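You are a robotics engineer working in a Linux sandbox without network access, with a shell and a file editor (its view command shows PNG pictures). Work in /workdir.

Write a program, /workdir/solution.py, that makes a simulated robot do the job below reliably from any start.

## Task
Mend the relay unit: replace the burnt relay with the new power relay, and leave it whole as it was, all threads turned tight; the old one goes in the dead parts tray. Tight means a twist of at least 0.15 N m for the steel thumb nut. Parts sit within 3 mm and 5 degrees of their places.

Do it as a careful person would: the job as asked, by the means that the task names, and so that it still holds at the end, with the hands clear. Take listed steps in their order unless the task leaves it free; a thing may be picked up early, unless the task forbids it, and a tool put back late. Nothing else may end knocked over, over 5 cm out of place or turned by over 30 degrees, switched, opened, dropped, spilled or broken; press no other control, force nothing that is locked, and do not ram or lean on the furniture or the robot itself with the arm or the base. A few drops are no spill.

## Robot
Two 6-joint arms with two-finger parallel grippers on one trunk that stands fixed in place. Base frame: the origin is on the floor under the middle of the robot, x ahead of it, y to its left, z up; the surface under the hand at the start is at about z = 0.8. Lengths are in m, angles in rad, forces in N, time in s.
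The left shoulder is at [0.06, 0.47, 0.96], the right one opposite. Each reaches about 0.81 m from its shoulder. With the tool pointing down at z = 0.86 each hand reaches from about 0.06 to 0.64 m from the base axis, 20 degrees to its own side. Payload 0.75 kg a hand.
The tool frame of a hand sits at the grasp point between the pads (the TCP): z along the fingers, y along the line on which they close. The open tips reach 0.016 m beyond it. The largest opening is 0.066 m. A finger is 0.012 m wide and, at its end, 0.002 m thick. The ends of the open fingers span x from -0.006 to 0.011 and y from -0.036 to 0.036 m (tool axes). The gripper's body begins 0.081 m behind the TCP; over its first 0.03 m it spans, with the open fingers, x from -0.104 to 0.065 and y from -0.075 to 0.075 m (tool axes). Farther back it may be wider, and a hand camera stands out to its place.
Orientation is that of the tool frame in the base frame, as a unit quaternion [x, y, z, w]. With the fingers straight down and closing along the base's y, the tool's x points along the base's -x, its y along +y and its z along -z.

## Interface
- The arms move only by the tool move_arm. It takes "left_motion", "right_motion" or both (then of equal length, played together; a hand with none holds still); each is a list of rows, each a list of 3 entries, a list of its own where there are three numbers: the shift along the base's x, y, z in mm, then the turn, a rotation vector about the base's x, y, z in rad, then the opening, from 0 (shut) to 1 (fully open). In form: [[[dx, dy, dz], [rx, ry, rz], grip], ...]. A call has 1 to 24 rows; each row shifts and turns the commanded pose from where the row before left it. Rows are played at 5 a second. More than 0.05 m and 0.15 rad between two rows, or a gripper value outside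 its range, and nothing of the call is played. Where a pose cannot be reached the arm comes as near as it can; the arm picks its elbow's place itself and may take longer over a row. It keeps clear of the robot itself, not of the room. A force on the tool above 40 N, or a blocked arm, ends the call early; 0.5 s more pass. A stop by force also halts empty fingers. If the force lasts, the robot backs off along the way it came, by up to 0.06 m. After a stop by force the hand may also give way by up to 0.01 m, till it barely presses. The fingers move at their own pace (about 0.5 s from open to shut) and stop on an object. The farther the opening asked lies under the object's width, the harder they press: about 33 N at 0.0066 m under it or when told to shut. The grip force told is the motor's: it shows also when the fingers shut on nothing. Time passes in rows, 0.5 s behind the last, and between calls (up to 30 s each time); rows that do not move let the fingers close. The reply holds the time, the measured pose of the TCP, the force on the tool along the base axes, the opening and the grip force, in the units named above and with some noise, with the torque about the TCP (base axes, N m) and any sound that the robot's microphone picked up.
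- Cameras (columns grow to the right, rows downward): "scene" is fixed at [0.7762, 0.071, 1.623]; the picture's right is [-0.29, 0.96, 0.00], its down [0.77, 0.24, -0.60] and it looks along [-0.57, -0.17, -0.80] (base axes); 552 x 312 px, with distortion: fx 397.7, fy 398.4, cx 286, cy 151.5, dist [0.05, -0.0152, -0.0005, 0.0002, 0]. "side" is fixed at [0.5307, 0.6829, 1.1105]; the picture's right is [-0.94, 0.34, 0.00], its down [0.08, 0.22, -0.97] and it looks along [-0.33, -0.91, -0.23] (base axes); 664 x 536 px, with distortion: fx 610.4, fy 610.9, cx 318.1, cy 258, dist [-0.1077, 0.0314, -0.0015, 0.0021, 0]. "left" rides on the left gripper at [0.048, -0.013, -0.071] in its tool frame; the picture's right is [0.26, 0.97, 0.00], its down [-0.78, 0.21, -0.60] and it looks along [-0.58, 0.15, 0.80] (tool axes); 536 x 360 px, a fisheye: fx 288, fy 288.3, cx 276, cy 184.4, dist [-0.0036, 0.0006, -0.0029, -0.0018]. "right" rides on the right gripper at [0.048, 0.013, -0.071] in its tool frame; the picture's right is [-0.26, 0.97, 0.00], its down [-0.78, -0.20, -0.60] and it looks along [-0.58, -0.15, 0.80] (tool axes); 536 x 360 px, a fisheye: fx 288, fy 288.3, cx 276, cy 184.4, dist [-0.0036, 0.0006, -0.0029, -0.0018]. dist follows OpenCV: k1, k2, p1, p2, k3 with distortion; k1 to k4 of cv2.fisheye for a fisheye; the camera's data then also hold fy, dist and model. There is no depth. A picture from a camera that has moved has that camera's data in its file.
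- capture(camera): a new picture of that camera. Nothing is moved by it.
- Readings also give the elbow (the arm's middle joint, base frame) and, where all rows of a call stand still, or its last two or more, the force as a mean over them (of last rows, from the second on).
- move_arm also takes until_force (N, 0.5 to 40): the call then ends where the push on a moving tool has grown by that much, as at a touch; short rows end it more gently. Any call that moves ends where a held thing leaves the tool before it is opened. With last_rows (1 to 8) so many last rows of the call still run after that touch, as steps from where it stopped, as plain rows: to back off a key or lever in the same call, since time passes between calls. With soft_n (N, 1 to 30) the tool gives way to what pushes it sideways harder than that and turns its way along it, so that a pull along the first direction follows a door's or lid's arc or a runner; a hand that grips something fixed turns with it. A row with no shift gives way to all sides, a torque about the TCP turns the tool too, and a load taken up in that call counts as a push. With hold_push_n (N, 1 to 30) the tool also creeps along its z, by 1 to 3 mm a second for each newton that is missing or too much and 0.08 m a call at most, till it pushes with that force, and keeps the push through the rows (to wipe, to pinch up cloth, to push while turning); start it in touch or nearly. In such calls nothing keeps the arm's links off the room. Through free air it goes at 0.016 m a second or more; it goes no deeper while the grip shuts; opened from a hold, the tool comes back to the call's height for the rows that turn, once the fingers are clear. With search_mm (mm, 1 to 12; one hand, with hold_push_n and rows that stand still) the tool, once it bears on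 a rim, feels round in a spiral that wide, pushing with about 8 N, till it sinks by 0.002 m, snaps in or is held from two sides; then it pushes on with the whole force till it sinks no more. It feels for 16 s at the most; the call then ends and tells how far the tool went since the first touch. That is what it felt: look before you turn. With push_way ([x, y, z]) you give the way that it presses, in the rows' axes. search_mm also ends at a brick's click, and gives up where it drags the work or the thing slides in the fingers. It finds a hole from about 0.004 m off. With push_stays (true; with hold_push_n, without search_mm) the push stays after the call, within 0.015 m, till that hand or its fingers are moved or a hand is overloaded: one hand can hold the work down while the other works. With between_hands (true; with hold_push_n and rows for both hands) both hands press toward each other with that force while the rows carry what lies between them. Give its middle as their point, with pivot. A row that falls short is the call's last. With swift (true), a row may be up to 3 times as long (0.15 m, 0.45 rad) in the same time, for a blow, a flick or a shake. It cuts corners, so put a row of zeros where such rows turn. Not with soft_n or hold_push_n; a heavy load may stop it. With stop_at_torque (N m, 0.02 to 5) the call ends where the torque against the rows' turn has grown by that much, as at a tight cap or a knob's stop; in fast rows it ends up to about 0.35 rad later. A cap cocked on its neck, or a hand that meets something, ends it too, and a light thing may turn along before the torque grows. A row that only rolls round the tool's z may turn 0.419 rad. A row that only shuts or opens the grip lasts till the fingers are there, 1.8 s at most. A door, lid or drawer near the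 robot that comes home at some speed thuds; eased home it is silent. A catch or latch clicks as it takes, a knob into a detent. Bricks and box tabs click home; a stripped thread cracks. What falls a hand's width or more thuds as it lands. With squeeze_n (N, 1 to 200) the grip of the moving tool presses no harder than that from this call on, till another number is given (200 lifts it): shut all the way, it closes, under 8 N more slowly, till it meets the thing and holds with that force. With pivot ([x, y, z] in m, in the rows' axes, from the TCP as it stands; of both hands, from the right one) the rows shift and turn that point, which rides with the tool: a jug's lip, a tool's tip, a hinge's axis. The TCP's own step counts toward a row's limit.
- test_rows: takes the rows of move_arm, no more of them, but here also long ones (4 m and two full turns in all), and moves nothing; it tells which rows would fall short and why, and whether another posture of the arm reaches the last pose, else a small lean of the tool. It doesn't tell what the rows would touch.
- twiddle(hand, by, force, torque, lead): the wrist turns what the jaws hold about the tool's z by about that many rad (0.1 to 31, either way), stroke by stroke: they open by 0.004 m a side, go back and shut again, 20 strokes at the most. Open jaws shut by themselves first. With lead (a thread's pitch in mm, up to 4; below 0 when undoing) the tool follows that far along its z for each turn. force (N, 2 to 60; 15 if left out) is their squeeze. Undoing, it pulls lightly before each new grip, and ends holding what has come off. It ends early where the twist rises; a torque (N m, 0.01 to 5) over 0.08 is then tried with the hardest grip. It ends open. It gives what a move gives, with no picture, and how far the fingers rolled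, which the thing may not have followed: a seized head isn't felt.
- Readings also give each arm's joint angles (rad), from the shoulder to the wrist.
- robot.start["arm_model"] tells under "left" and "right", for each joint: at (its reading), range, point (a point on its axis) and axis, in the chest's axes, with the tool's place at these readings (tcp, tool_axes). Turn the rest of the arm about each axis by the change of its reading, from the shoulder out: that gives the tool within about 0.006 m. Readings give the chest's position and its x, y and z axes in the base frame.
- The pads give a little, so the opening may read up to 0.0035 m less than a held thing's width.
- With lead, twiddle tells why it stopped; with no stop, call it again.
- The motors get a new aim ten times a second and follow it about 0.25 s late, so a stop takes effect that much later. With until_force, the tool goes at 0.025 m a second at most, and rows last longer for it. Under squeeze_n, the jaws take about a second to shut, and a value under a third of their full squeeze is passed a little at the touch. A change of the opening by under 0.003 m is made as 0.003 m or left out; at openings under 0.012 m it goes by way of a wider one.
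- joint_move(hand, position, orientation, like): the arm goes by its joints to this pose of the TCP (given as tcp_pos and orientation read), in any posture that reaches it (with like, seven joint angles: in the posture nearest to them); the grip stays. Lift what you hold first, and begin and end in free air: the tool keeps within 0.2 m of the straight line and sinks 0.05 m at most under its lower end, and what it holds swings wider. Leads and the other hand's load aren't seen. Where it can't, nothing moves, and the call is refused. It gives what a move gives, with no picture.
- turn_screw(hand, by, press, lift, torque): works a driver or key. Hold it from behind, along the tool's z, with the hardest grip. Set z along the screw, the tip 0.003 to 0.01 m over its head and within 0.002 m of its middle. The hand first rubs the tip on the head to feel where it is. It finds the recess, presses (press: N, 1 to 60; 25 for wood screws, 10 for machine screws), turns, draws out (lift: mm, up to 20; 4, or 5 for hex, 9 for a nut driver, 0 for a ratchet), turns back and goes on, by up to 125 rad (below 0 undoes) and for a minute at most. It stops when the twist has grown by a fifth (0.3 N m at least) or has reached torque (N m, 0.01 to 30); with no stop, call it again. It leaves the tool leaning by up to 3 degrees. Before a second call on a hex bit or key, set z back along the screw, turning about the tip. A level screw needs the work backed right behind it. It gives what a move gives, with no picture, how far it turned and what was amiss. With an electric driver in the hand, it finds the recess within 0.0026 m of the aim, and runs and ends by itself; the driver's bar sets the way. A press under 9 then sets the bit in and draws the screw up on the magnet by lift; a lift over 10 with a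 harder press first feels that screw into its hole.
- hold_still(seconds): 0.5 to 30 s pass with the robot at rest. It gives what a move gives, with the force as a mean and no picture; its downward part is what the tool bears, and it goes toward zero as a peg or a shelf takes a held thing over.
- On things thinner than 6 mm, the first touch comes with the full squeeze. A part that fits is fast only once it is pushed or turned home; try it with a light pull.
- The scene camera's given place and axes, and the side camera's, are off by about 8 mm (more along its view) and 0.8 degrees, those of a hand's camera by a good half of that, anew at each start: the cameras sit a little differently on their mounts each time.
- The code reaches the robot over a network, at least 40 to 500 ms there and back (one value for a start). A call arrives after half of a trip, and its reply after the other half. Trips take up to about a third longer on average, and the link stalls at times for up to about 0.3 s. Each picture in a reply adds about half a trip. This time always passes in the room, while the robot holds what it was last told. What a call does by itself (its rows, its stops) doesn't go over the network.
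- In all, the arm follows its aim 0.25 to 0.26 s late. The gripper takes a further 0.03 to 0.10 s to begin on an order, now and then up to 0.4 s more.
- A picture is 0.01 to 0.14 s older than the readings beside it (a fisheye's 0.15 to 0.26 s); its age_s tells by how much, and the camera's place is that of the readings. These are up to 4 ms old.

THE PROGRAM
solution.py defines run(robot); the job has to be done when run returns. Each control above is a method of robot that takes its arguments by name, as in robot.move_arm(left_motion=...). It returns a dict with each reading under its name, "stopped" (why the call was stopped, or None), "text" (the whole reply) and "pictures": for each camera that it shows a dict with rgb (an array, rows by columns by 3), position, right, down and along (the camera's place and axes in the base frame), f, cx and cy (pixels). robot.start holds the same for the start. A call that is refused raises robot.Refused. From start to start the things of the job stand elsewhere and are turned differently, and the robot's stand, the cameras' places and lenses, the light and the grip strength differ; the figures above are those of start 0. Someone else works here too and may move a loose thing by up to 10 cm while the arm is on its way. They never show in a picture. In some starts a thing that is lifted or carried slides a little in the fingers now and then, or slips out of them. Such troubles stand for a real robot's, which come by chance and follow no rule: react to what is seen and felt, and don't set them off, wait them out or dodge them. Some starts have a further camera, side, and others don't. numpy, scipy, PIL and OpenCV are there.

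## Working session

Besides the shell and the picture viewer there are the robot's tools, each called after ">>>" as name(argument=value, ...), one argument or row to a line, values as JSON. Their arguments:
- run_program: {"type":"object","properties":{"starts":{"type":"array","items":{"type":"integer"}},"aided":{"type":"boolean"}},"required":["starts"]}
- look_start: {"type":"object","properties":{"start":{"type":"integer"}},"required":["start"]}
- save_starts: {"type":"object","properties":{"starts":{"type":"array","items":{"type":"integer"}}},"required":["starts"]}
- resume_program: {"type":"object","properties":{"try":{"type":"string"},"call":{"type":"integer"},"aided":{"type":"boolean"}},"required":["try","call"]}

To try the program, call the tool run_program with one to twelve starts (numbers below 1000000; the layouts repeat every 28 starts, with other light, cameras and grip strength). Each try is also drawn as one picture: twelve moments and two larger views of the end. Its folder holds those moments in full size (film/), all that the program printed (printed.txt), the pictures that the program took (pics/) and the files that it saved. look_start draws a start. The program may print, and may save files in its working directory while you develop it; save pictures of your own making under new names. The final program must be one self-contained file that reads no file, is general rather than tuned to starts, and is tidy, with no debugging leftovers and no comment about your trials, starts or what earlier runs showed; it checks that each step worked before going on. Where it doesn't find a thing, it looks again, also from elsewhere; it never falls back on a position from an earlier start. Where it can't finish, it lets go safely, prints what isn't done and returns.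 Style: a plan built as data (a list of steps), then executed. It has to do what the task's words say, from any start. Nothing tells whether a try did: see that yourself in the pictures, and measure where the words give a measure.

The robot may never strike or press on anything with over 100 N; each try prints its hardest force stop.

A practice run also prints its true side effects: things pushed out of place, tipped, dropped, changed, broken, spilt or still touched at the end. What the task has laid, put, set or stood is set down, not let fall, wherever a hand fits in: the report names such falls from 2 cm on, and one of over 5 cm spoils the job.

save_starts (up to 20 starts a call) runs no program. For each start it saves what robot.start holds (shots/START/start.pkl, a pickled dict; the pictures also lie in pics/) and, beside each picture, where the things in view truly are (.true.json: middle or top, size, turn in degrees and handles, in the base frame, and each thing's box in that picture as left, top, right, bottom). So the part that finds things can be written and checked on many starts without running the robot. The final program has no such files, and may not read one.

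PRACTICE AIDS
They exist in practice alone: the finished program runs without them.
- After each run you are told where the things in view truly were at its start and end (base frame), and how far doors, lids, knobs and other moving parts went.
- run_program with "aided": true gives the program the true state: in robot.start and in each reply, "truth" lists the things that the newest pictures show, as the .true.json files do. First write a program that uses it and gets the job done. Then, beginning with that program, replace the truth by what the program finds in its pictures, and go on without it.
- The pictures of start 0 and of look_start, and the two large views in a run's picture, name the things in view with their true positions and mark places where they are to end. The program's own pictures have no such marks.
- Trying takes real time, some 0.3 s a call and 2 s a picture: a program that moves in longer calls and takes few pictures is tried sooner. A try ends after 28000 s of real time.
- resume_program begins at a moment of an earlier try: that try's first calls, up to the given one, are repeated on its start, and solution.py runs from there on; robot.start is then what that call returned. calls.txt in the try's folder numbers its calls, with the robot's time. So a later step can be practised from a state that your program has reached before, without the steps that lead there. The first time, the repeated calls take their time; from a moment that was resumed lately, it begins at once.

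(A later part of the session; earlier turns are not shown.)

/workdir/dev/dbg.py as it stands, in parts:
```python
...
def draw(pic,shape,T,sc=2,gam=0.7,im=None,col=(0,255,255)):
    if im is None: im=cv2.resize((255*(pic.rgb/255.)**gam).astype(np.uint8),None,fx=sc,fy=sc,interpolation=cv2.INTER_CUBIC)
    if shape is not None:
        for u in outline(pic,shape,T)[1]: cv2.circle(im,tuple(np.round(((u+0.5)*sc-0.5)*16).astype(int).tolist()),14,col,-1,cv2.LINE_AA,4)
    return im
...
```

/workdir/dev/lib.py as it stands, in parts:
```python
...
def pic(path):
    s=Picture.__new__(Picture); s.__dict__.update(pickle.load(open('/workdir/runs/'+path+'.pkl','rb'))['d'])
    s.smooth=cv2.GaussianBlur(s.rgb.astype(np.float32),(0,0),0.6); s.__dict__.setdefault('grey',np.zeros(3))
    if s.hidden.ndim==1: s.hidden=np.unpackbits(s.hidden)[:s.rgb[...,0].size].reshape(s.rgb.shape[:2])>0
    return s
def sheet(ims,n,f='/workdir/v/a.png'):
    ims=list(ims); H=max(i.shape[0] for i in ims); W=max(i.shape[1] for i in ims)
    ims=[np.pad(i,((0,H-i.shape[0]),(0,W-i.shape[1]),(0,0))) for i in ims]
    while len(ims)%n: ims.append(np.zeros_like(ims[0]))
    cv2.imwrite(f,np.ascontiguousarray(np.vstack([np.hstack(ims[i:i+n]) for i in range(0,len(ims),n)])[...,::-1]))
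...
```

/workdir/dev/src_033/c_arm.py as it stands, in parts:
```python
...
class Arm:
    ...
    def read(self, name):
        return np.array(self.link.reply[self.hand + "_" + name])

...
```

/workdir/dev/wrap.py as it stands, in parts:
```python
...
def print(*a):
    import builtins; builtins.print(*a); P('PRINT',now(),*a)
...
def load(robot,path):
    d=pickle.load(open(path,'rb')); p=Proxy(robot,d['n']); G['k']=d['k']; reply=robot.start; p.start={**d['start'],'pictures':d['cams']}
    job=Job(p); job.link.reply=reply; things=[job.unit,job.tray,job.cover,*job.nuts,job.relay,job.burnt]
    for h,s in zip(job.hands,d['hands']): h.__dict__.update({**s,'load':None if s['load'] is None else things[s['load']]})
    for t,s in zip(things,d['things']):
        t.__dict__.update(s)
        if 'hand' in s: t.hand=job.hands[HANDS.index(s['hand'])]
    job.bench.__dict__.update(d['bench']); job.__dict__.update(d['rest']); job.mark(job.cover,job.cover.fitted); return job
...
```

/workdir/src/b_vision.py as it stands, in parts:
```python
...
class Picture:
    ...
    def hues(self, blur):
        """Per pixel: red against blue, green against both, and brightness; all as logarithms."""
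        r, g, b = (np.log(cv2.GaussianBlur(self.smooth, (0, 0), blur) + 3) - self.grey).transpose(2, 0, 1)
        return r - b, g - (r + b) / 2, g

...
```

```bash
cd /workdir; sed -n 345,700p src/f_job.py
```

```text
        hand = nut.hand
        hand.grip = 0.56
        self.approach(hand, self.unit, lambda: self.stud(nut, 0.085) @ self.nut_grip(nut), (0.045, 0.028))
        grip = self.stud(nut, 0.085) @ self.nut_grip(nut)
        hand.go(shift(z=0.024) @ grip, 0.002)
        hand.find_axis(end)
        hand.go(turned(hand.tool, swing_to(hand.tool[:3, 2], grip[:3, 2])), 0.002)
        hand.settle(self.aim_at_nut(nut, 0.022), 0.001)
        if not hand.creep(self.aim_at_nut(nut, nut.rise) - hand.tool[:3, 3], 0.007, 7):
            raise Trouble("something is in the way of the fingers at the nut")

    def stroke(self, nut, angle, pace=0.4, **options):
        """Takes the nut, turns it and lets go; tells whether a rising twist ended the turn."""
        hand = nut.hand
        hand.settle(self.aim_at_nut(nut, nut.rise), 0.001)
        hand.pinch(nut)
        before = hand.joints()[5]
        reply = hand.play(hand.rolls(angle, -angle * LEAD, pace), **options)
        nut.rise = np.clip(nut.rise - (hand.joints()[5] - before) * LEAD, 0, THREAD)
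        hand.set_grip(0.037)
        return bool(reply["stopped"])

    def unscrew(self, nut):
        """Undoes a nut, stroke by stroke, until a light pull lifts it off its stud."""
        hand = nut.hand
        self.ring_nut(nut, WOUND)
        for _ in range(16):
            hand.wind(WOUND)
            self.stroke(nut, -2 * WOUND)
            if nut.rise == THREAD:
                hand.wind(0)
                hand.settle(self.aim_at_nut(nut, nut.rise), 0.0007)
                nut.pose = self.stud(nut, 0.085 + nut.rise)
                hand.grasp(nut)
                if hand.creep(UP * 0.013, 0.002, 8):
                    return self.mark(nut, False)
                hand.load = None
                hand.set_grip(0.037)
        raise Trouble("the nut does not come off")

    def find_nut(self, nut):
        """Looks for a nut that has slipped; it may have fallen onto its stud."""
        self.approach(nut.hand, self.unit, lambda: self.stud(nut, 0.085) @ self.nut_grip(nut), (0.06,))
        self.search(nut.hand, nut)
        self.mark(nut, norm(gap(nut.pose, self.stud(nut, 0))[:2]) < 0.003)
        nut.lost, nut.rise = False, THREAD

    def pick_nut(self, nut):
        """Takes a loose nut from the side on which the fingers have room."""
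        hand, grip = nut.hand, self.nut_grip(nut)

        def goal():
            point, choices = nut.pose[:3, 3], []
            for roll in np.arange(-1.5, 1.6, 0.25):
                T = pose(spin(hand.bearing(point) + roll), point)
                choices.append((self.crowding(T @ grip, 0.042) + max(hand.stretch(T @ grip) - hand.REACH, 0)
                                + 0.001 * abs(roll), T))
            nut.pose = min(choices, key=lambda choice: choice[0])[1]
            return hand.leaned(nut.pose @ grip, apply(nut.pose, UP * 0.0095))

        self.pick(hand, nut, goal)

    def take_nut_off(self, index):
        nut = self.nuts[index]
        hand = self.use(nut.hand)
        if nut.lost:
            self.find_nut(nut)
        if nut.fitted:
            self.unscrew(nut)
        elif not hand.load:
            self.pick_nut(nut)
        hand.put_down(nut.spot)

    def put_nut_on(self, index):
        nut = self.nuts[index]
        hand = self.use(nut.hand)
        if nut.lost:
            self.find_nut(nut)
        if nut.fitted:
            return
        if not hand.load:
            self.pick_nut(nut)
        self.approach(hand, self.unit, lambda: self.stud(nut, 0.098) @ inv(hand.hold), (0.028,))
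        self.line_up(hand, lambda: self.stud(nut, 0.102))
        self.seat(hand, self.stud(nut, 0.091), 0.01, 0.0035, 5)
        hand.release(0.02)
        nut.rise = THREAD
        self.mark(nut, True)

    def holds_twist(self, nut):
        """Whether slow, short strokes twice meet the twist of a tight nut."""
        hand, met = nut.hand, 0
        for count in range(6):
            hand.wind(-0.4)
            hand.wind(-0.3)
            met += self.stroke(nut, 0.5, 0.05, stop_at_torque=TIGHT)
            if met == 2 or met == 0 and count == 2:
                break
        return met == 2

    def tighten_nut(self, index):
        nut = self.nuts[index]
        hand = self.use(nut.hand)
        self.ring_nut(nut, -WOUND)
        for _ in range(16):
            hand.wind(-WOUND)
            if self.stroke(nut, 2 * WOUND, stop_at_torque=0.13):
                if self.holds_twist(nut):
                    break
                self.ring_nut(nut, -WOUND)
        else:
            raise Trouble("the nut does not get tight")
        for _ in range(2):
            hand.wind(-0.3)
            self.stroke(nut, 0.45, 0.05)
        hand.slide(UP * 0.03)
        if self.stands_proud(hand, nut, lambda: self.stud(nut, 0.085)) > 0.002:
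            raise Trouble("the nut is not down on the cover")

    # ---- the cover

    def cover_grip(self):
        """The tool's pose in the cover's frame: on the handle, leaned to reach high over the unit."""
        high = self.unit.pose @ shift(z=0.092)
        T = high @ pose(ALONG, UP * 0.1035)
        return inv(high) @ self.right.leaned(T, apply(T, [0.009, 0, 0.016]), T[:3, 1])

    def park_cover(self):
        self.right.put_down(pose(spin(-np.pi / 2), self.spare - UP * 0.024))

    def pick_cover(self):
        """Takes the loose cover from the bench, or from the unit if it has fallen back there."""
        hand, grip = self.right, self.cover_grip()
        if self.cover.lost:
            self.cover.pose = levelled(self.cover.pose)
            self.search(hand, self.cover)
        self.pick(hand, self.cover, lambda: hand.within_roll(self.cover.pose @ grip))
        if norm(gap(hand.carried, self.unit.pose)[:2]) < 0.05:
            self.lift_cover()

    def lift_cover(self):
        hand = self.right
        if not hand.creep(UP * (BENCH + 0.087 - hand.carried[2, 3]), 0.008, 14):
            hand.creep(-UP * 0.09, 0.005, 5)
            hand.release()
            self.cover.lost = True
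            raise Trouble("the cover sticks")

    def take_cover_off(self):
        hand = self.use(self.right)
        if self.cover.fitted:
            hand.grip = 0.5
            self.approach(hand, self.unit, lambda: self.unit.pose @ self.cover_grip())
            hand.close_in(self.unit.pose @ self.cover_grip())
            self.cover.pose = self.unit.pose
            hand.grasp(self.cover)
            self.mark(self.cover, False)
            self.lift_cover()
        elif not hand.load:
            self.pick_cover()
        self.park_cover()

    def put_cover_on(self):
        """The held cover hides the unit, so the unit is measured first."""
        hand = self.use(self.right)
        if hand.load or self.cover.lost:
            self.take_cover_off()
        hand.grip = 0.7
        self.approach(hand, self.unit, lambda: self.unit.pose @ self.cover_grip(), (0.065, 0.045))
        self.pick_cover()
        hand.travel(self.unit.pose @ shift(z=0.088) @ inv(hand.hold), 0.002)
        hand.look()
        hand.go(self.unit.pose @ shift(z=0.083) @ inv(hand.hold), 0.0007)
        for height in (0.06, 0.04, 0.021):
            if not hand.creep(apply(self.unit.pose, UP * height) - hand.carried[:3, 3], 0.007, 6):
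                raise Trouble("the cover catches on something")
            hand.look()
        hand.go(self.unit.pose @ shift(z=0.02) @ inv(hand.hold), 0.0006)
        self.seat(hand, self.unit.pose, 0.018, 0.0035, 6)
        hand.release()
        self.mark(self.cover, True)

    # ---- the swap

    def socket_pose(self, index=None):
        """The pose of a relay that sits in this socket, or else in the burnt one's."""
        x, y = SOCKETS[self.socket if index is None else index]
        return self.unit.pose @ shift(x * MM, y * MM, 0.032)

    def find_burnt(self):
        """The burnt relay is the one whose top is dark."""
        hand = self.use(self.right)
        hand.grip = 1.0
        for x, y in ((0.03, -0.028), (0.04, -0.045), (0.015, -0.015)):
            shot = self.approach(hand, self.unit, lambda: self.unit.pose @ pose(ALONG, [x, y, 0]), (0.165,))
            shades = [shade(shot, self.socket_pose(index), -7, 7) for index in range(3)]
            if not np.isnan(shades).any() and np.diff(np.sort(shades))[0] > 0.5:
                self.socket = int(np.argmin(shades))
                return self.mark(self.burnt, True)
        raise Trouble("no relay looks burnt")

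    def pull_burnt(self):
        """Rocks the relay out under a light pull; a straight pull would lift the unit."""
        hand, grip = self.use(self.right), pose(ALONG, UP * 0.043)
        if not hand.load:
            hand.grip = 0.62
            self.approach(hand, self.unit, lambda: self.socket_pose() @ grip)
            self.burnt.pose = self.socket_pose()
            hand.close_in(hand.leaned(self.burnt.pose @ grip))
            hand.grasp(self.burnt)
        foot, still = UP * -0.035, np.zeros(6)
        for angle in np.repeat([0.05, 0.08, 0.1, 0.1, 0.1, 0.12, 0.12, 0.12], 2) * ([1, -1] * 8):
            for _ in range(4):
                if hand.read("force")[2] > -9:
                    hand.play([np.r_[UP * 0.0016, 0, 0, 0], still])
            if hand.carried[2, 3] > self.burnt.pose[2, 3] + 0.011:
                hand.creep(UP * 0.03, 0.01, 14)
                return self.mark(self.burnt, False)
            turn = self.unit.pose[:3, 0] * angle
            rock = np.r_[foot - rot(turn) @ foot, turn] / 2
            hand.play([rock, rock, still, still, -rock, -rock, still])
        hand.release()
        raise Trouble("the burnt relay does not come out")

    def hand_over(self):
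        """The hands meet in a V; the left takes the relay by the faces that the right leaves free."""
        give = spin(1.4) @ rot([0, -0.96, 0]) @ -UP
        take = give * [1, -1, 1]
        across = unit(np.cross(give, take))
        self.left.grip = 0.9
        self.right.travel(pose(np.c_[across, np.cross(give, across), give], [0.27, -0.014, 1.07]), 0.003)
        self.burnt.pose = self.right.carried
        tip = apply(self.burnt.pose, UP * 0.025) + take * 0.004
        grip = pose(np.c_[np.cross(take, across), -across, take], tip) @ inv(PAD)
        self.left.travel(grip @ shift(z=-0.07), 0.003)
        self.left.go(grip, 0.002, 0.012)
        self.left.grasp(self.burnt)
        self.right.release(0.06)

    def bin_burnt(self):
        hand = self.left
        if not hand.load:
            if not self.right.load:
                raise Trouble("the burnt relay is lost")
            hand.rest()
            self.hand_over()
        self.use(hand)
        self.approach(hand, self.tray, lambda: hand.view(self.tray.pose[:3, 3], 0.05, BENCH), (0.18,))
        centre = self.tray.pose[:3, 3]
        middle = squared(hand.view(centre, 0, BENCH) @ hand.hold @ RELAY_MIDDLE, UP)
        hand.put_down(pose(middle[:3, :3], centre + UP * 0.017) @ inv(RELAY_MIDDLE))

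    def plug_relay(self):
        hand = self.use(self.right)
        if not self.relay.fitted:
            if not hand.load:
                self.stand_relay()
                self.pick(hand, self.relay, lambda: hand.within_roll(self.relay.pose @ pose(ALONG, UP * 0.047)))
            self.approach(hand, self.unit, lambda: self.socket_pose() @ inv(hand.hold), (0.074, 0.04))
            self.line_up(hand, lambda: self.socket_pose() @ shift(z=0.013))
            self.seat(hand, self.socket_pose(), 0.012, 0.002, 26)
            hand.slide(UP * 0.008)
            hand.release(0.04)
            self.mark(self.relay, True)
        if self.stands_proud(hand, self.relay, self.socket_pose) > 0.002:
            raise Trouble("the new relay is not home")

    # ---- the end

    def stand_clear(self):
        for hand in self.hands:
            hand.rest()

    def let_go(self):
        """Sets down whatever is held, on free bench, and takes the hands away."""
        for hand in self.hands:
            try:
                if hand.load:
                    spot = self.spare if hand.load is self.cover else self.bench.claim(
                        [(0, 0.04)], hand.shoulder, hand.tool[:3, 3])
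                    lowest = apply(hand.carried, hand.load.shape.points)[:, 2].min()
                    hand.put_down(pose(hand.carried[:3, :3], spot + UP * (hand.carried[2, 3] - lowest)))
                hand.rest()
            except (Trouble, self.link.robot.Refused) as trouble:
                print(f"The {hand.hand} hand could not clear away: {trouble}")


PLAN = [
    ("find the unit and calibrate the hands", Job.calibrate),
    ("map the bench", Job.map_bench),
    ("stand the new relay up", Job.stand_relay),
    ("take off the left nut", Job.take_nut_off, 0),
    ("take off the right nut", Job.take_nut_off, 1),
    ("take off the cover", Job.take_cover_off),
    ("find the burnt relay", Job.find_burnt),
    ("pull out the burnt relay", Job.pull_burnt),
    ("lay the burnt relay in the tray", Job.bin_burnt),
    ("plug in the new relay", Job.plug_relay),
    ("put the cover on", Job.put_cover_on),
    ("put the right nut on", Job.put_nut_on, 1),
    ("tighten the right nut", Job.tighten_nut, 1),
    ("put the left nut on", Job.put_nut_on, 0),
    ("tighten the left nut", Job.tighten_nut, 0),
    ("take the hands away", Job.stand_clear),
]
TRIES = 5


def attempt(job, title, step, *arguments):
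    for _ in range(TRIES):
        try:
            step(job, *arguments)
            return True
        except (Trouble, job.link.robot.Refused) as trouble:
            print(f"Could not {title}: {trouble}.")
    return False


def run(robot):
    job = Job(robot)
    for index, entry in enumerate(PLAN):
        if not attempt(job, *entry):
            job.let_go()
            print("Not done:", "; ".join(entry[0] for entry in PLAN[index:]))
            return
    print("The relay unit is mended.")
```

```bash
cd /workdir; cat dev/wrap.py dev/dbg.py mk.sh dev/lib.py dev/t_nut.py dev/x_drop.py dev/ed.py
```

```text
# ---- development wrapper
import traceback,time as _time
class Proxy:
    def __init__(s,robot,n=0): s.r=robot; s.start=robot.start; s.Refused=robot.Refused; s.n=n; s.truth={}; s.t=robot.start.get('time',0)
    def __getattr__(s,name):
        def f(**k):
            try: r=getattr(s.r,name)(**k)
            except s.Refused as e: P('   REFUSED',name,e); s.n+=1; raise
            s.n+=1; s.t=r.get('time',s.t)
            if name=='capture':
                s.seen=[t for t in r.get('truth',[]) if 'centre' in t]
            else:
                x=extra(r)
                x=[y[:130] for y in x if not y.startswith(('truth','stops so far'))]
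                if x and x!=s.__dict__.get('last'): P('   !! #%d t%.0f'%(s.n,s.t),x)
                s.last=x
            return r
        return f
G={'k':0,'job':None}
def tru(name,near=None):
    T=[t for t in getattr(G['job'].link.robot,'seen',[]) if name in t['name']]
    if near is not None: T=sorted(T,key=lambda t:norm(np.array(t['centre'][:2])-near[:2]))[:1]
    return ' '.join('T[%s y%s t%s]'%(' '.join('%.0f'%(c*1000) for c in t['centre']),t['yaw'],t['tilt']) for t in T)
NAMES={'relay unit':'relay unit','dead parts tray':'tray','cover':'unit cover','thumb nut':'nut','new relay':'power relay','burnt relay':'burnt'}
def mm(v): return '['+' '.join('%.1f'%x for x in np.ravel(v)*1000)+']'
def patch(cls,name,after=None,before=None):
    old=getattr(cls,name)
    def new(self,*a,**k):
        c=before(self,*a,**k) if before else None
        r=old(self,*a,**k)
        if after: after(self,r,c,*a,**k)
        return r
    setattr(cls,name,new)
def now(): r=G['job'].link.robot; return '#%d t%.0f'%(r.n,r.t)
def _shot(s,r,c,*a,**k):
    G['k']+=1; r.k=G['k']; G['shot']=r
def _keep(r):
    d=dict(r.__dict__); d.pop('smooth'); d['hidden']=np.packbits(d['hidden']); keep('p%03d'%r.k,d=d)
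patch(Arm,'shoot',_shot)
def _look(s,r,c):
    r.mount=s.mount; r.hold=s.hold if s.load else None; _keep(r)
    if s.load: P('   look p%03d'%r.k,s.load.name,'dhold',mm(gap(c,s.hold)),'hold',mm(s.hold[:3,3]),'fit %.2f/%d'%G.get('fit',(0,0)),tru(NAMES[s.load.name],s.tool[:3,3]))
patch(Hand,'look',_look,lambda s:s.hold)
_bf=best_fit
def best_fit(*a,**k):
    f=_bf(*a,**k); G['fit']=(f.score,f.count); G['last']=f; return f
def _refit(s,r,c,shot,guesses):
    P('   see p%03d'%shot.k,s.name,'OK' if r else 'FAIL','%.2f/%d'%G['fit'],'d',mm(gap(c,G['last'].pose)),'at',mm(s.pose[:3,3]),'%.1f'%np.degrees(heading(s.pose)),tru(NAMES[s.name],s.pose[:3,3]))
    shot.fit=G['last'].pose; shot.guess=c; shot.shape=(s.shape.points,s.shape.ways,s.shape.solids); _keep(shot)
patch(Thing,'refit',_refit,lambda s,*a:s.pose)
def _creep(s,r,c,way,stride,force): P('   creep',s.hand[0],mm(way),r,'went',mm(s.tool[:3,3]-c),'F',s.read('force'),now())
patch(Arm,'creep',_creep,lambda s,*a:s.tool[:3,3])
def _go(s,r,c,goal,within=0.004,step=0):
    e=gap(s.tool,goal)
    if norm(e[:3])>within*1.6+0.0004 or norm(e[3:])>(0.02 if within<0.004 else 0.07): P('   go off',s.hand[0],within,mm(e),now())
patch(Arm,'go',_go)
patch(Arm,'find_axis',lambda s,r,c,end:P('   axis changed by',mm(s.axis-c),'sag',mm(s.axis-s.read_pose()[:3,2]),'tool z',mm(s.tool[:3,2])),lambda s,e:s.axis.copy())
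patch(Hand,'grasp',lambda s,r,c,t:P('  grasp',s.hand,t.name,'w',s.width,'f',s.read('grip_force'),'hold',mm(s.hold[:3,3]),'moved',mm(s.tool[:3,3]-c),now()),lambda s,t:s.tool[:3,3])
patch(Hand,'release',lambda s,r,c,*a:P('  release',s.hand,c.name,mm(c.pose[:3,3]),'z',mm(c.pose[:3,2]),now()),lambda s,*a:s.load)
patch(Job,'stroke',lambda s,r,c,nut,angle,*a,**k:P('   stroke %.1f %.2f'%(nut.rise*1000,angle),r,'turned %.2f'%(nut.hand.joints()[5]-c),'err',mm(nut.hand.tool[:3,3]-s.aim_at_nut(nut,nut.rise)),now()),lambda s,nut,*a,**k:nut.hand.joints()[5])
patch(Job,'stands_proud',lambda s,r,c,h,t,p:P('  proud',t.name,'%.1f'%(r*1000),'%.2f/%d'%G['fit'],tru(NAMES[t.name],p()[:3,3])))
patch(Job,'find_relay',lambda s,r,c:P('  relay p%03d'%G['k'],mm(apply(s.relay.pose,[0,0,0.0225])),'axis',s.relay.pose[:3,2],'head %.0f'%np.degrees(heading(s.relay.pose)),'merit %.2f'%G['merit'],tru('power relay',s.relay.pose[:3,3]),now()))
patch(Job,'side_grip',lambda s,r,c,o:P('  side grip z',r[:3,2],'y',r[:3,1],'crowd %.0f'%(1000*s.crowding(r,o)),'roll %.1f'%s.right.roll_at(r)))
patch(Job,'survey',lambda s,r,c,h,a:P('  cal',h.hand,np.degrees(h.offsets),mm(r[:3,3]),'%.1f'%np.degrees(heading(r)),tru('relay unit'),now()))
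patch(Job,'map_bench',lambda s,r,c:P('  spare',mm(s.spare),[(n.hand.hand,mm(n.spot[:2,3])) for n in s.nuts]))
patch(Job,'find_burnt',lambda s,r,c:P('  socket',s.socket,tru('burnt')))
patch(Job,'line_up',lambda s,r,c,h,p:P('  lined',mm(gap(h.carried,p())),now()))
patch(Job,'seat',lambda s,r,c,h,p,*a:P('  seated',mm(gap(p,h.carried)),now()))
PLAN=[(e[0],getattr(Job,e[1].__name__ if e[1].__name__!='new' else 0),*e[2:]) for e in PLAN]
_mr=match_relay
def match_relay(*a):
    r=_mr(*a); G['merit']=r[1]; P('   match',[v[0].k for v in a[0]],'%.2f'%r[1]); return r
def print(*a):
    import builtins; builtins.print(*a); P('PRINT',now(),*a)
def dump(job,name):
    r,job.link.robot,rep,job.link.reply=job.link.robot,None,job.link.reply,None
    def st(o): return {k:v for k,v in o.__dict__.items() if k not in('link',)}
    things=[job.unit,job.tray,job.cover,*job.nuts,job.relay,job.burnt]
    d=dict(n=r.n,k=G['k'],hands=[{**st(h),'load':things.index(h.load) if h.load else None} for h in job.hands],
           things=[{k:(v.hand if k=='hand' else v) for k,v in st(t).items() if k in('pose','fitted','stud','hand','spot','lost','rise')} for t in things],
           bench=st(job.bench),rest={k:v for k,v in st(job).items() if isinstance(v,(np.ndarray,int,float,type(None)))},start={k:r.start[k] for k in r.start if k!='pictures'},cams={c:{k:v for k,v in p.items() if k!='rgb'} for c,p in r.start['pictures'].items()})
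    job.link.robot,job.link.reply=r,rep; keep(name,**d)
def load(robot,path):
    d=pickle.load(open(path,'rb')); p=Proxy(robot,d['n']); G['k']=d['k']; reply=robot.start; p.start={**d['start'],'pictures':d['cams']}
    job=Job(p); job.link.reply=reply; things=[job.unit,job.tray,job.cover,*job.nuts,job.relay,job.burnt]
    for h,s in zip(job.hands,d['hands']): h.__dict__.update({**s,'load':None if s['load'] is None else things[s['load']]})
    for t,s in zip(things,d['things']):
        t.__dict__.update(s)
        if 'hand' in s: t.hand=job.hands[HANDS.index(s['hand'])]
    job.bench.__dict__.update(d['bench']); job.__dict__.update(d['rest']); job.mark(job.cover,job.cover.fitted); return job
RESUME=None; STOP=99
def run(robot):
    first=RESUME[1] if RESUME else 0
    job=G['job']=load(robot,'/workdir/runs/%s/c%02d.pkl'%RESUME) if RESUME else Job(Proxy(robot))
    try:
        for index,entry in enumerate(PLAN[:STOP]):
            if index<first: continue
            dump(job,'c%02d'%index); P('STEP',index,entry[0],now())
            if not attempt(job,*entry):
                job.let_go(); print('Not done:',entry[0]); return
        dump(job,'c%02d'%min(STOP,len(PLAN))); print('Done',now())
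    except Exception: P(traceback.format_exc()); raise

# ---- development helpers
import pickle,os
np.set_printoptions(precision=2, suppress=True, linewidth=200)
_f=open('log.txt','a')
def P(*a): _f.write(" ".join(map(str,a))+"\n"); _f.flush()
def draw(pic,shape,T,sc=2,gam=0.7,im=None,col=(0,255,255)):
    if im is None: im=cv2.resize((255*(pic.rgb/255.)**gam).astype(np.uint8),None,fx=sc,fy=sc,interpolation=cv2.INTER_CUBIC)
    if shape is not None:
        for u in outline(pic,shape,T)[1]: cv2.circle(im,tuple(np.round(((u+0.5)*sc-0.5)*16).astype(int).tolist()),14,col,-1,cv2.LINE_AA,4)
    return im
def save(name,im): cv2.imwrite(name+'.png',np.ascontiguousarray(im[...,::-1]))
def things(r,name): return [t for t in r['truth'] if t['name']==name and 'centre' in t]
def show(A,tag=''):
    r=A.link.reply; h=A.hand
    P(tag,'t',r['time'],'p',A.tool[:3,3]*1000,'F',r[h+'_force'],'T',r[h+'_wrist_torque'],'w',r[h+'_gripper_width'],r[h+'_grip_force'],'roll',r[h+'_joint angles'][6],r['stopped'],extra(r))
def extra(r):
    return [l for l in r['text'].split('\n') if not l.startswith(('time:','left_','right_','chest ','left joints','right joints'))]
def keep(name,**k): pickle.dump(k,open(name+'.pkl','wb'))
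def armstate(A): return {k:v for k,v in A.__dict__.items() if k!='link'}
def restore(L,d):
    A=Arm.__new__(Arm); A.__dict__.update(d); A.link=L; return A
#!/bin/bash
cd /workdir; cat src/[a-y]_*.py dev/dbg.py "$@" > solution.py; python3 -m py_compile solution.py
import glob,os,pickle,sys
_cwd=os.getcwd(); os.chdir('/tmp')
for f in sorted(glob.glob('/workdir/src/[a-y]_*.py'))+['/workdir/dev/dbg.py']: exec(compile(open(f).read(),f,'exec'))
os.chdir(_cwd)
def pic(path):
    s=Picture.__new__(Picture); s.__dict__.update(pickle.load(open('/workdir/runs/'+path+'.pkl','rb'))['d'])
    s.smooth=cv2.GaussianBlur(s.rgb.astype(np.float32),(0,0),0.6); s.__dict__.setdefault('grey',np.zeros(3))
    if s.hidden.ndim==1: s.hidden=np.unpackbits(s.hidden)[:s.rgb[...,0].size].reshape(s.rgb.shape[:2])>0
    return s
def sheet(ims,n,f='/workdir/v/a.png'):
    ims=list(ims); H=max(i.shape[0] for i in ims); W=max(i.shape[1] for i in ims)
    ims=[np.pad(i,((0,H-i.shape[0]),(0,W-i.shape[1]),(0,0))) for i in ims]
    while len(ims)%n: ims.append(np.zeros_like(ims[0]))
    cv2.imwrite(f,np.ascontiguousarray(np.vstack([np.hstack(ims[i:i+n]) for i in range(0,len(ims),n)])[...,::-1]))
def ortho(s,T,z,x0,x1,y0,y1,sc=5,gam=0.7,grid=10):
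    X,Y=np.meshgrid(np.arange(x0,x1,1/sc),np.arange(y1,y0,-1/sc))
    uv=s.pixels(apply(T,np.stack([X,Y,X*0+z],-1)*MM)).astype(np.float32)
    im=cv2.remap((255*(s.rgb/255.)**gam).astype(np.uint8),uv[...,0],uv[...,1],cv2.INTER_CUBIC)
    if grid:
        for x in range(int(np.ceil(x0/grid))*grid,int(x1),grid):
            for y in range(int(np.ceil(y0/grid))*grid,int(y1),grid): cv2.circle(im,(int((x-x0)*sc),int((y1-y)*sc)),2 if x==0 or y==0 else 1,(255,0,255),-1)
    return im
class Fixed(Shape):
    cnt=None
    def add(self,p,w):
        self.n=getattr(self,'n',[])+[len(p)]; return Shape.add(self,p,w)
    def line(self,a,b):
        if self.cnt is None: return Shape.line(self,a,b)
        a,way=np.array(a,float),np.subtract(b,a); trim=min(1/norm(way),0.25); sh=np.linspace(trim,1-trim,self.cnt[len(getattr(self,'n',[]))])[:,None]
        return self.add(a+sh*way,way+0*sh)
    def ring(self,x,y,z,r):
        if self.cnt is None: return Shape.ring(self,x,y,z,r)
        a=np.linspace(0,2*np.pi,self.cnt[len(getattr(self,'n',[]))],endpoint=False); sp=np.c_[np.cos(a),np.sin(a),0*a]
        return self.add([x,y,z]+r*sp,np.cross(UP,sp))
def bundle(make,par,obs,step=2,reaches=(6,5,4,3,2,2,2),free=None,prior=2.,spread=[0.001]*3+[0.004]*3):
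    """obs: [pic, T(thing in base)]"""
    def mk(p,cnt):
        m=Fixed(step); m.cnt=cnt; make(m,p); return m
    cnt=mk(par,None).n; names=free or list(par); par=dict(par); par0=dict(par); G0=[o[1].copy() for o in obs]
    for reach in reaches:
        m=mk(par,cnt); dP=[(mk({**par,k:par[k]+0.01},cnt).points-m.points)/0.01 for k in names]
        H=np.eye(len(names))*0.1/prior**2; b=H@np.array([par[k]-par0[k] for k in names]); sc=[]
        for o,g in zip(obs,G0):
            s=o[0]; f=Fit(m,[(s,s.pose)],g if reach>3 else o[1],spread,(reach,reach)); o[1]=f.pose; T=inv(s.pose)@f.pose; sc.append(f.score)
            i,px,n=outline(s,m,T); off,st=s.edges(px,n,reach); r,J=f.misses(np.eye(4),s,inv(s.pose),m.points[i],n,px+n*off[:,None])
            w=np.clip(st/8-0.4,0,1)/(1+(r/max(0.35*reach,0.6))**2)**2
            K=np.stack([(d[i]*J[:,:3]).sum(1) for d in dP],1); W=np.diag(0.25/np.square(spread))
            A=J.T@(J*w[:,None])+W; Bm=J.T@(K*w[:,None]); e=gap(np.eye(4),inv(g)@f.pose)
            H+=K.T@(K*w[:,None])-Bm.T@np.linalg.solve(A,Bm); b+=K.T@(w*r)-Bm.T@np.linalg.solve(A,J.T@(w*r)+W@e)
        x=-np.linalg.solve(H,b)
        for k,v in zip(names,x): par[k]+=v
    sd=0.4*np.sqrt(np.diag(inv(H)))
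    print(np.round(sc,2),' '.join('%s=%.2f(%.2f)'%(k,par[k],s_) for k,s_ in zip(names,sd)))
    return par,mk(par,cnt)
exec(open('/workdir/dev/lib.py').read())
import time
TUMBLES=[spin(h)@rot([t,0,0]) for t,n in ((0,1),(0.8,8),(np.pi/2,18),(np.pi,1)) for h in np.arange(n)*2*np.pi/n]
m=nut_shape(); ims=[]
def test(run,ks,near,span,step=0.002):
    ps=[pic('%s/p%03d'%(run,k)) for k in ks]; t0=time.time()
    poses=[m.resting(R,np.r_[near[:2],z]) for z in near[2:] for R in TUMBLES]
    g=spot_tumbled(ps,m,poses,span,step); t1=time.time()
    fs=[Fit(m,[(s,s.pose) for s in ps],T,[0.003]*3+[0.1,0.1,0.01],(4,3,2,2)) for T in g]
    d=lambda f:'%.2f/%d t%.0f %s'%(f.score,f.count,np.degrees(np.arccos(f.pose[2,2])),np.round(apply(f.pose,[0,0,.0075])*1000))
    print(run,ks,'%.1f %.1f'%(t1-t0,time.time()-t1),getattr(ps[0],'truth',None) and (ps[0].truth['centre'],ps[0].truth['tilt']))
    print('    first',d(fs[0]),'| best',' | '.join(d(f) for f in sorted(fs,key=lambda f:-f.score)[:3]))
    f=max(fs,key=lambda f:f.score)
    for s in ps[:2]:
        c=s.pixels(f.pose[:3,3]).astype(int); im=np.pad(draw(s,m,inv(s.pose)@f.pose,4),((160,160),(160,160),(0,0))); ims.append(im[max(c[1]*4,0):c[1]*4+320,max(c[0]*4,0):c[0]*4+320])
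if __name__=='__main__':
    test('038_start17',[63,64,65],[0.33,-0.33,0.8],0.06)
    test('038_start17',[62],[0.33,-0.33,0.8],0.1)
    test('038_start17',[76],[0.36,-0.36,0.8],0.1)
    test('033_start4',[83,84,85],[0.38,-0.6,0.8],0.06)
    test('033_start4',[89,90],[0.53,-0.21,0.8,0.885],0.06)
    test('033_start4',[90],[0.53,-0.21,0.8,0.885],0.1)
    sheet(ims,5)

def fling(h,way):
    step=np.r_[unit(way)*0.025,0,0,0]
    rows=[[(step[:3]/MM).tolist(),[0,0,0],0.0 if i<2 else (h.width+0.008)/0.066] for i in range(4)]+[[[0,0,0],[0,0,0],0.6]]*3
    h.link.call('move_arm',**{h.hand+'_motion':rows}); h.load=None; h.grip=1.0
def seen(name,near):
    T=[t for t in G['job'].link.robot.seen if name in t['name']]
    return min(T,key=lambda t:norm(np.array(t['centre'][:2])-near[:2])) if T else None
def views(h,name,near,n=4):
    h.travel(h.view(near,0.09,1.03),0.02); s=h.look(); t=seen(name,near); s.truth=t; s.unit=G['job'].unit.pose; s.near=near; _keep(s); P('FELL',name,'p%03d'%s.k,t and (t['centre'],t['yaw'],t['tilt']),'from',mm(near))
    if t is None: return None
    c=np.array(t['centre'])+BIAS
    for back,roll in RELAY_VIEWS[:n]:
        h.travel(h.view(c,back,0.95,roll),0.02); s=h.look(); s.truth=t; s.unit=G['job'].unit.pose; _keep(s)
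    return t
def run(robot):
    job=G['job']=load(robot,'/workdir/runs/%s/c08.pkl'%CASE); h=job.right; rng=np.random.default_rng(SEED)
    u=job.unit.pose[:3,3]; spot=np.array([0.33,u[1]-0.3,0.97]) if ON_BENCH else apply(job.unit.pose,[0.0,-0.02,0.17])
    h.travel(pose(h.tool[:3,:3],spot-[0,0.04,0]),0.01); fling(h,np.array([0,1.,0])); views(h,'burnt',spot,5)
    job.link.overview('scene'); 
    nut=job.nuts[1]; down=Shape(1.5).ring(0,0,10,11.8).ring(0,0,15,3.3).ring(0,0,15,7.2).drum(0,0,0,10,11.6); up=nut.shape
    for k in range(N):
        h.grip=0.64
        job.approach(h,nut,lambda:h.view(nut.pose[:3,3],0,0.8+0.0195))
        h.close_in(h.view(nut.pose[:3,3],0,nut.pose[2,3]+(0.0195 if nut.shape is up else 0.018)),short=0.005); h.grasp(nut); h.slide(UP*0.02)
        a=rng.uniform(0,6.3); way=np.array([np.cos(a),np.sin(a),0]); p=np.array([0.36,-0.36,0.946])
        h.travel(h.view(p-way*0.05,0,0.946),0.01); fling(h,way)
        t=views(h,'nut',p,3 if k<2 else 0)
        if t is None: break
        if 20<t['tilt']<160:
            t=views(h,'nut',p,5); c=np.array(t['centre'])+BIAS; h.grip=0.8; ax=np.radians(t['yaw'])
            break
        nut.shape=up if t['tilt']<20 else down; nut.pose=shift(*(np.array(t['centre'][:2])+BIAS[:2]),0.798)
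        job.search(h,nut,0.02)
    job.pick(h,job.relay,lambda:h.within_roll(job.relay.pose@pose(ALONG,UP*0.047)))
    spot=apply(job.unit.pose,[0.02,-0.02,0.16]); h.travel(pose(job.unit.pose[:3,:3]@ALONG,spot-[0,0.04,0]),0.01); fling(h,np.array([0,1.,0])); views(h,'power',spot,5)
CASE='033_start17'; SEED=1; N=12; ON_BENCH=True; BIAS=np.array([0.006,0,0])
def edit(p,pairs):
    p='/workdir/'+p; s=open(p).read()
    for a,b in pairs:
        if isinstance(a,tuple):
            assert s.count(a[0])==1,(p,a[0],s.count(a[0]))
            i=s.index(a[0]); j=s.index(a[1],i) if a[1] else len(s); s=s[:i]+b+s[j:]
        else:
            assert s.count(a)==1,(p,a,s.count(a)); s=s.replace(a,b)
    open(p,'w').write(s)
```

```bash
cd /workdir; python3 - <<'E'
import json,glob
for s in (0,3,7):
    f=sorted(glob.glob('shots/%d/**/*scene*.true.json'%s,recursive=True))
    d=json.load(open(f[0]))
    for t in (d if isinstance(d,list) else d['things']): print(s,{k:v for k,v in t.items() if k!='box'})
E
cat dev/x_seat.py; cat dev/t_relay.py; nproc
```

```text
0 {'name': 'relay unit', 'centre': [0.378, -0.079, 0.849], 'size': [0.18, 0.12, 0.098], 'yaw': -116.0, 'tilt': 0, 'foot_top_z': [0.8, 0.898]}
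0 {'name': 'unit cover', 'centre': [0.378, -0.079, 0.864], 'size': [0.18, 0.12, 0.081], 'yaw': -116.0, 'tilt': 0, 'foot_top_z': [0.824, 0.905]}
0 {'name': 'power relay', 'centre': [0.435, -0.355, 0.817], 'size': [0.028, 0.024, 0.045], 'yaw': 99.0, 'tilt': 90, 'foot_top_z': [0.8, 0.835]}
0 {'name': 'steel thumb nut', 'centre': [0.42, -0.021, 0.892], 'size': [0.024, 0.024, 0.015], 'yaw': -116.0, 'tilt': 0, 'foot_top_z': [0.885, 0.9]}
0 {'name': 'steel thumb nut', 'centre': [0.358, -0.147, 0.892], 'size': [0.024, 0.024, 0.015], 'yaw': -116.0, 'tilt': 0, 'foot_top_z': [0.885, 0.9]}
0 {'name': 'dead parts tray', 'top': [0.424, 0.144, 0.804], 'size': [0.12, 0.09], 'yaw': -100.0}
0 {'name': 'dead parts tray', 'centre': [0.424, 0.144, 0.812], 'size': [0.13, 0.1, 0.024], 'yaw': -100.0, 'tilt': 0, 'foot_top_z': [0.8, 0.824]}
0 {'name': 'relay holder', 'centre': [0.46, -0.3, 0.814], 'size': [0.08, 0.08, 0.028], 'yaw': -90.0, 'tilt': 0, 'foot_top_z': [0.8, 0.828]}
0 {'name': '20-pin memory chip marked 006', 'centre': [0.604, -0.1, 0.805], 'size': [0.025, 0.008, 0.007], 'yaw': -102.0, 'tilt': 0, 'foot_top_z': [0.802, 0.808]}
0 {'name': '20-pin memory chip marked 005', 'centre': [0.614, -0.101, 0.805], 'size': [0.024, 0.008, 0.007], 'yaw': -112.0, 'tilt': 0, 'foot_top_z': [0.802, 0.808]}
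0 {'name': 'edge connector adapter', 'centre': [0.6, -0.049, 0.804], 'size': [0.048, 0.025, 0.006], 'yaw': -95.0, 'tilt': 0, 'foot_top_z': [0.802, 0.807]}
0 {'name': 'tin signal modulator', 'centre': [0.628, -0.193, 0.813], 'size': [0.054, 0.051, 0.022], 'yaw': -98.0, 'tilt': 0, 'foot_top_z': [0.802, 0.824]}
0 {'name': '16-pin memory chip', 'centre': [0.628, -0.104, 0.805], 'size': [0.019, 0.008, 0.007], 'yaw': -98.0, 'tilt': 0, 'foot_top_z': [0.802, 0.808]}
0 {'name': 'red wire', 'centre': [0.631, -0.217, 0.803], 'corners': [[0.671, -0.197, 0.805], [0.606, -0.192, 0.802], [0.603, -0.224, 0.802], [0.655, -0.253, 0.802]], 'top_z': 0.806}
0 {'name': 'orange wire', 'centre': [0.639, -0.216, 0.805], 'corners': [[0.685, -0.215, 0.806], [0.652, -0.183, 0.807], [0.596, -0.222, 0.803], [0.611, -0.26, 0.803]], 'top_z': 0.807}
0 {'name': 'blue wire', 'centre': [0.64, -0.231, 0.804], 'corners': [[0.665, -0.188, 0.803], [0.608, -0.192, 0.809], [0.612, -0.26, 0.807], [0.659, -0.28, 0.803]], 'top_z': 0.809}
3 {'name': 'relay unit', 'centre': [0.342, -0.055, 0.849], 'size': [0.18, 0.12, 0.098], 'yaw': -109.0, 'tilt': 0, 'foot_top_z': [0.8, 0.898]}
3 {'name': 'unit cover', 'centre': [0.342, -0.055, 0.864], 'size': [0.18, 0.12, 0.081], 'yaw': -109.0, 'tilt': 0, 'foot_top_z': [0.824, 0.905]}
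3 {'name': 'power relay', 'centre': [0.433, -0.269, 0.833], 'size': [0.028, 0.024, 0.045], 'yaw': -98.0, 'tilt': 0, 'foot_top_z': [0.811, 0.856]}
3 {'name': 'steel thumb nut', 'centre': [0.376, 0.007, 0.892], 'size': [0.024, 0.024, 0.015], 'yaw': -109.0, 'tilt': 0, 'foot_top_z': [0.885, 0.9]}
3 {'name': 'steel thumb nut', 'centre': [0.33, -0.125, 0.892], 'size': [0.024, 0.024, 0.015], 'yaw': -109.0, 'tilt': 0, 'foot_top_z': [0.885, 0.9]}
3 {'name': 'dead parts tray', 'top': [0.408, 0.168, 0.804], 'size': [0.12, 0.09], 'yaw': -118.0}
3 {'name': 'dead parts tray', 'centre': [0.408, 0.168, 0.812], 'size': [0.13, 0.1, 0.024], 'yaw': -118.0, 'tilt': 0, 'foot_top_z': [0.8, 0.824]}
3 {'name': 'relay holder', 'centre': [0.431, -0.269, 0.814], 'size': [0.08, 0.08, 0.028], 'yaw': -98.0, 'tilt': 0, 'foot_top_z': [0.8, 0.828]}
3 {'name': 'jumper board', 'centre': [0.567, 0.067, 0.811], 'size': [0.039, 0.027, 0.019], 'yaw': -73.0, 'tilt': 0, 'foot_top_z': [0.802, 0.821]}
3 {'name': 'edge connector adapter', 'centre': [0.55, 0.002, 0.804], 'size': [0.048, 0.025, 0.006], 'yaw': -95.0, 'tilt': 0, 'foot_top_z': [0.802, 0.807]}
3 {'name': 'tin signal modulator', 'centre': [0.578, -0.143, 0.813], 'size': [0.054, 0.051, 0.022], 'yaw': -98.0, 'tilt': 0, 'foot_top_z': [0.802, 0.824]}
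3 {'name': '20-pin memory chip marked 006', 'centre': [0.554, -0.049, 0.805], 'size': [0.025, 0.008, 0.007], 'yaw': -102.0, 'tilt': 0, 'foot_top_z': [0.802, 0.808]}
3 {'name': 'red wire', 'centre': [0.581, -0.167, 0.803], 'corners': [[0.621, -0.147, 0.805], [0.556, -0.141, 0.802], [0.553, -0.174, 0.802], [0.605, -0.203, 0.802]], 'top_z': 0.806}
3 {'name': '20-pin memory chip marked 005', 'centre': [0.564, -0.05, 0.805], 'size': [0.024, 0.008, 0.007], 'yaw': -112.0, 'tilt': 0, 'foot_top_z': [0.802, 0.808]}
3 {'name': 'orange wire', 'centre': [0.589, -0.166, 0.805], 'corners': [[0.635, -0.164, 0.806], [0.602, -0.133, 0.807], [0.546, -0.172, 0.803], [0.561, -0.209, 0.803]], 'top_z': 0.807}
3 {'name': 'blue wire', 'centre': [0.59, -0.181, 0.804], 'corners': [[0.615, -0.138, 0.803], [0.559, -0.142, 0.809], [0.562, -0.21, 0.807], [0.609, -0.23, 0.803]], 'top_z': 0.809}
7 {'name': 'relay unit', 'centre': [0.349, -0.061, 0.849], 'size': [0.18, 0.12, 0.098], 'yaw': -48.0, 'tilt': 0, 'foot_top_z': [0.8, 0.898]}
7 {'name': 'unit cover', 'centre': [0.349, -0.061, 0.864], 'size': [0.18, 0.12, 0.081], 'yaw': -48.0, 'tilt': 0, 'foot_top_z': [0.824, 0.905]}
7 {'name': 'power relay', 'centre': [0.38, -0.2, 0.822], 'size': [0.028, 0.024, 0.045], 'yaw': -100.0, 'tilt': 117, 'foot_top_z': [0.8, 0.844]}
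7 {'name': 'steel thumb nut', 'centre': [0.311, -0.001, 0.892], 'size': [0.024, 0.024, 0.015], 'yaw': -48.0, 'tilt': 0, 'foot_top_z': [0.885, 0.9]}
7 {'name': 'steel thumb nut', 'centre': [0.405, -0.106, 0.892], 'size': [0.024, 0.024, 0.015], 'yaw': -48.0, 'tilt': 0, 'foot_top_z': [0.885, 0.9]}
7 {'name': 'dead parts tray', 'top': [0.414, 0.18, 0.804], 'size': [0.12, 0.09], 'yaw': -94.0}
7 {'name': 'dead parts tray', 'centre': [0.414, 0.18, 0.812], 'size': [0.13, 0.1, 0.024], 'yaw': -94.0, 'tilt': 0, 'foot_top_z': [0.8, 0.824]}
7 {'name': 'relay holder', 'centre': [0.411, -0.247, 0.814], 'size': [0.08, 0.08, 0.028], 'yaw': -108.0, 'tilt': 0, 'foot_top_z': [0.8, 0.828]}
7 {'name': 'cell contact slider', 'centre': [0.55, -0.409, 0.839], 'handles': [[0.55, -0.409, 0.848]], 'moves': 'slides', 'axis': [1.0, 0.0, 0.0], 'now': 0.0, 'shut_open': [0.0, 0.007]}
7 {'name': 'jumper board', 'centre': [0.567, 0.067, 0.811], 'size': [0.039, 0.027, 0.019], 'yaw': -73.0, 'tilt': 0, 'foot_top_z': [0.802, 0.821]}
7 {'name': 'edge connector adapter', 'centre': [0.55, 0.002, 0.804], 'size': [0.048, 0.025, 0.006], 'yaw': -95.0, 'tilt': 0, 'foot_top_z': [0.802, 0.807]}
7 {'name': 'tin signal modulator', 'centre': [0.578, -0.143, 0.813], 'size': [0.054, 0.051, 0.022], 'yaw': -98.0, 'tilt': 0, 'foot_top_z': [0.802, 0.824]}
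7 {'name': 'red wire', 'centre': [0.581, -0.167, 0.803], 'corners': [[0.621, -0.147, 0.805], [0.556, -0.141, 0.802], [0.553, -0.174, 0.802], [0.605, -0.203, 0.802]], 'top_z': 0.806}
7 {'name': 'blue wire', 'centre': [0.59, -0.181, 0.804], 'corners': [[0.615, -0.138, 0.803], [0.559, -0.142, 0.809], [0.562, -0.21, 0.807], [0.609, -0.23, 0.803]], 'top_z': 0.809}
7 {'name': 'orange wire', 'centre': [0.589, -0.166, 0.805], 'corners': [[0.635, -0.164, 0.806], [0.602, -0.133, 0.807], [0.546, -0.172, 0.803], [0.561, -0.209, 0.803]], 'top_z': 0.807}
7 {'name': 'black wire', 'centre': [0.602, -0.184, 0.808], 'corners': [[0.65, -0.159, 0.814], [0.588, -0.112, 0.804], [0.558, -0.2, 0.805], [0.602, -0.244, 0.805]], 'top_z': 0.816}

def run(robot):
    name,c,p,what=CASE
    job=G['job']=load(robot,'/workdir/runs/%s/%s.pkl'%(name,c))
    d=pickle.load(open('/workdir/runs/%s/%s.pkl'%(name,p),'rb'))['d']
    h=job.right; h.hold,h.grip,job.unit.pose=d['hold'],0,d.get('fit',pickle.load(open('/workdir/runs/033_start10/p082.pkl','rb'))['d']['fit']); h.axis=h.read_pose()[:3,2]; h.lag*=0
    h.load=job.nuts[1] if what=='nut' else job.cover if what=='cover' else job.relay
    place,clear={'nut':(lambda:job.stud(job.nuts[1],0.091),0.01),'cover':(lambda:job.unit.pose,0.018),'relay':(lambda:job.socket_pose(),0.012)}[what]
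    for off in OFFS:
        P('--- off',off)
        h.settle(h.tool[:3,3]+apply(place(),[off[0]*MM,off[1]*MM,clear])-h.carried[:3,3],0.0004)
        h.creep(-UP*(clear+0.004),0.0025,5)
        P('before',mm(gap(place(),h.carried)),now())
        if h.carried[2,3]-place()[2,3]>0.0035:
            r=h.play(np.zeros((3,6)),hold_push_n=FORCE,search_mm=3,push_way=[0,0,-1])
            P('after',mm(gap(place(),h.carried)),h.read('force'),now())
        for _ in range(3):
            if h.creep(UP*(clear+0.001-(h.carried[2,3]-place()[2,3])),0.004,12): break
        s=h.look()
        if what!='cover': job.unit.refit(s,[job.unit.pose])
CASE=('033_start10','c10','p089','cover'); FORCE=6
OFFS=[(0,0),(2,0),(-1.5,0),(0,-1.5),(0,2.5)]
exec(open('/workdir/dev/lib.py').read())
sys.path.insert(0,'/workdir/dev'); import truth,time,re
from multiprocessing import Pool
cv2.setNumThreads(1)
sets=[]
for run in sorted(glob.glob('runs/02[89]_*')):
    r=truth.things(int(run[14:]))['power relay'][0]; sets.append((run[5:],['relay%d'%i for i in range(3)],np.array(r['centre']),None))
for run,k,near,ax in [('032_start0',20,(.437,-.359,.815),(.98,.17,0)),('032_start0',30,(.442,-.377,.815),(.98,.15,0)),('032_start0',36,(.365,-.665,.815),(0,1,0)),('032_start0',41,(.365,-.665,.815),(0,1,0)),
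    ('032_start17',31,(.433,-.595,.815),(0,1,0)),('032_start17',20,(.497,-.25,.82),(-.75,-.63,-.2)),('032_start10',31,(.436,-.595,.815),(0,1,0)),('032_start10',36,(.436,-.595,.815),(0,1,0)),('032_start10',42,(.439,-.44,.823),(0,0,1)),('032_start10',20,(.401,-.223,.815),(0,-1,0)),
    ('032_start4',20,(.465,-.319,.824),(.96,.28,0)),('032_start4',31,(.515,-.62,.815),(0,1,0)),('032_start4',37,(.514,-.464,.823),(0,0,1))]:
    sets.append((run,['p%03d'%i for i in range(k,k+5)],np.array(near),np.array(ax)))
sets.append(('031_start15',['p020','p021','p022'],np.array([.364,-.312,.834]),UP))
if os.path.exists('dev/relay_sets.py'): exec(open('dev/relay_sets.py').read())
ref=pickle.load(open('dev/relay_ref.pkl','rb')) if os.path.exists('dev/relay_ref.pkl') else {}
def one(a):
    run,names,near,ax=a; S=[]
    for n in names:
        s=pic(run+'/'+n); p=orange_patches(s,near,0.04)
        if p: S.append((p[0][2],s,p[0][1]))
    areas=[int(x[0]) for x in S]; V=[x[1:] for x in sorted(S,key=lambda x:-x[0])[:3]]
    if len(V)<3: return None,'%s %s few %s'%(run,names[0],areas)
    t=time.time(); T,m=match_relay(V,near); ax=ref.get(run) if ax is None else ax
    e=np.degrees(np.arccos(np.clip(unit(ax)@T[:3,2],-1,1))) if ax is not None else -1
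    return T[:3,2],'%s %s m%.2f err %.0f d%s %s %.1fs'%(run,names[0],m,e,((apply(T,[0,0,.0225])-near)*1000).round().astype(int),areas,time.time()-t)
with Pool(4) as p: R=p.map(one,sets)
for r in R: print(r[1])
if not ref: pickle.dump({s[0]:r[0] for s,r in zip(sets,R) if s[3] is None},open('dev/relay_ref.pkl','wb'))
2
```

View /workdir/start0/pics/000_scene.png

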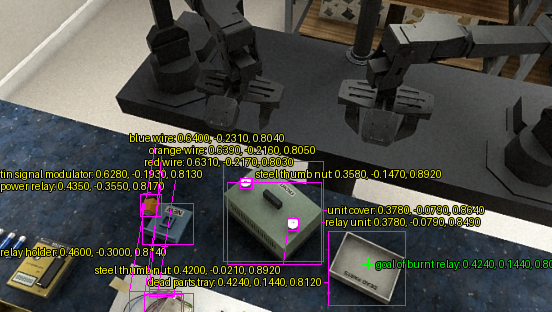

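```bash
cd /workdir; cat > dev/t_brown.py <<'E'
exec(open('/workdir/dev/lib.py').read())
ims=[]
def brown(s):
    warm,green,light=s.hues(0.8)
    return (warm>0.12)&(warm<0.9)&(warm/2-green>0.05)&(light<0.5)&~s.hidden
names=['038_start17/p%03d'%k for k in (54,55,56,57)]
for r in ('033_start0','033_start10','033_start4','033_start17'):
    L=open('runs/%s/log.txt'%r).read().split('\n'); i=[k for k,l in enumerate(L) if l.startswith('STEP 6')][0]
    names.append(r+'/'+L[i+1].split()[1])
for n in names:
    s=pic(n); im=draw(s,None,None,1,0.6); m=brown(s); a=im.copy(); a[m]=(255,0,255); ims+=[im[40:300,90:450],a[40:300,90:450]]
sheet(ims,4)
E
python3 dev/t_brown.py
```

```text
(no output)
```

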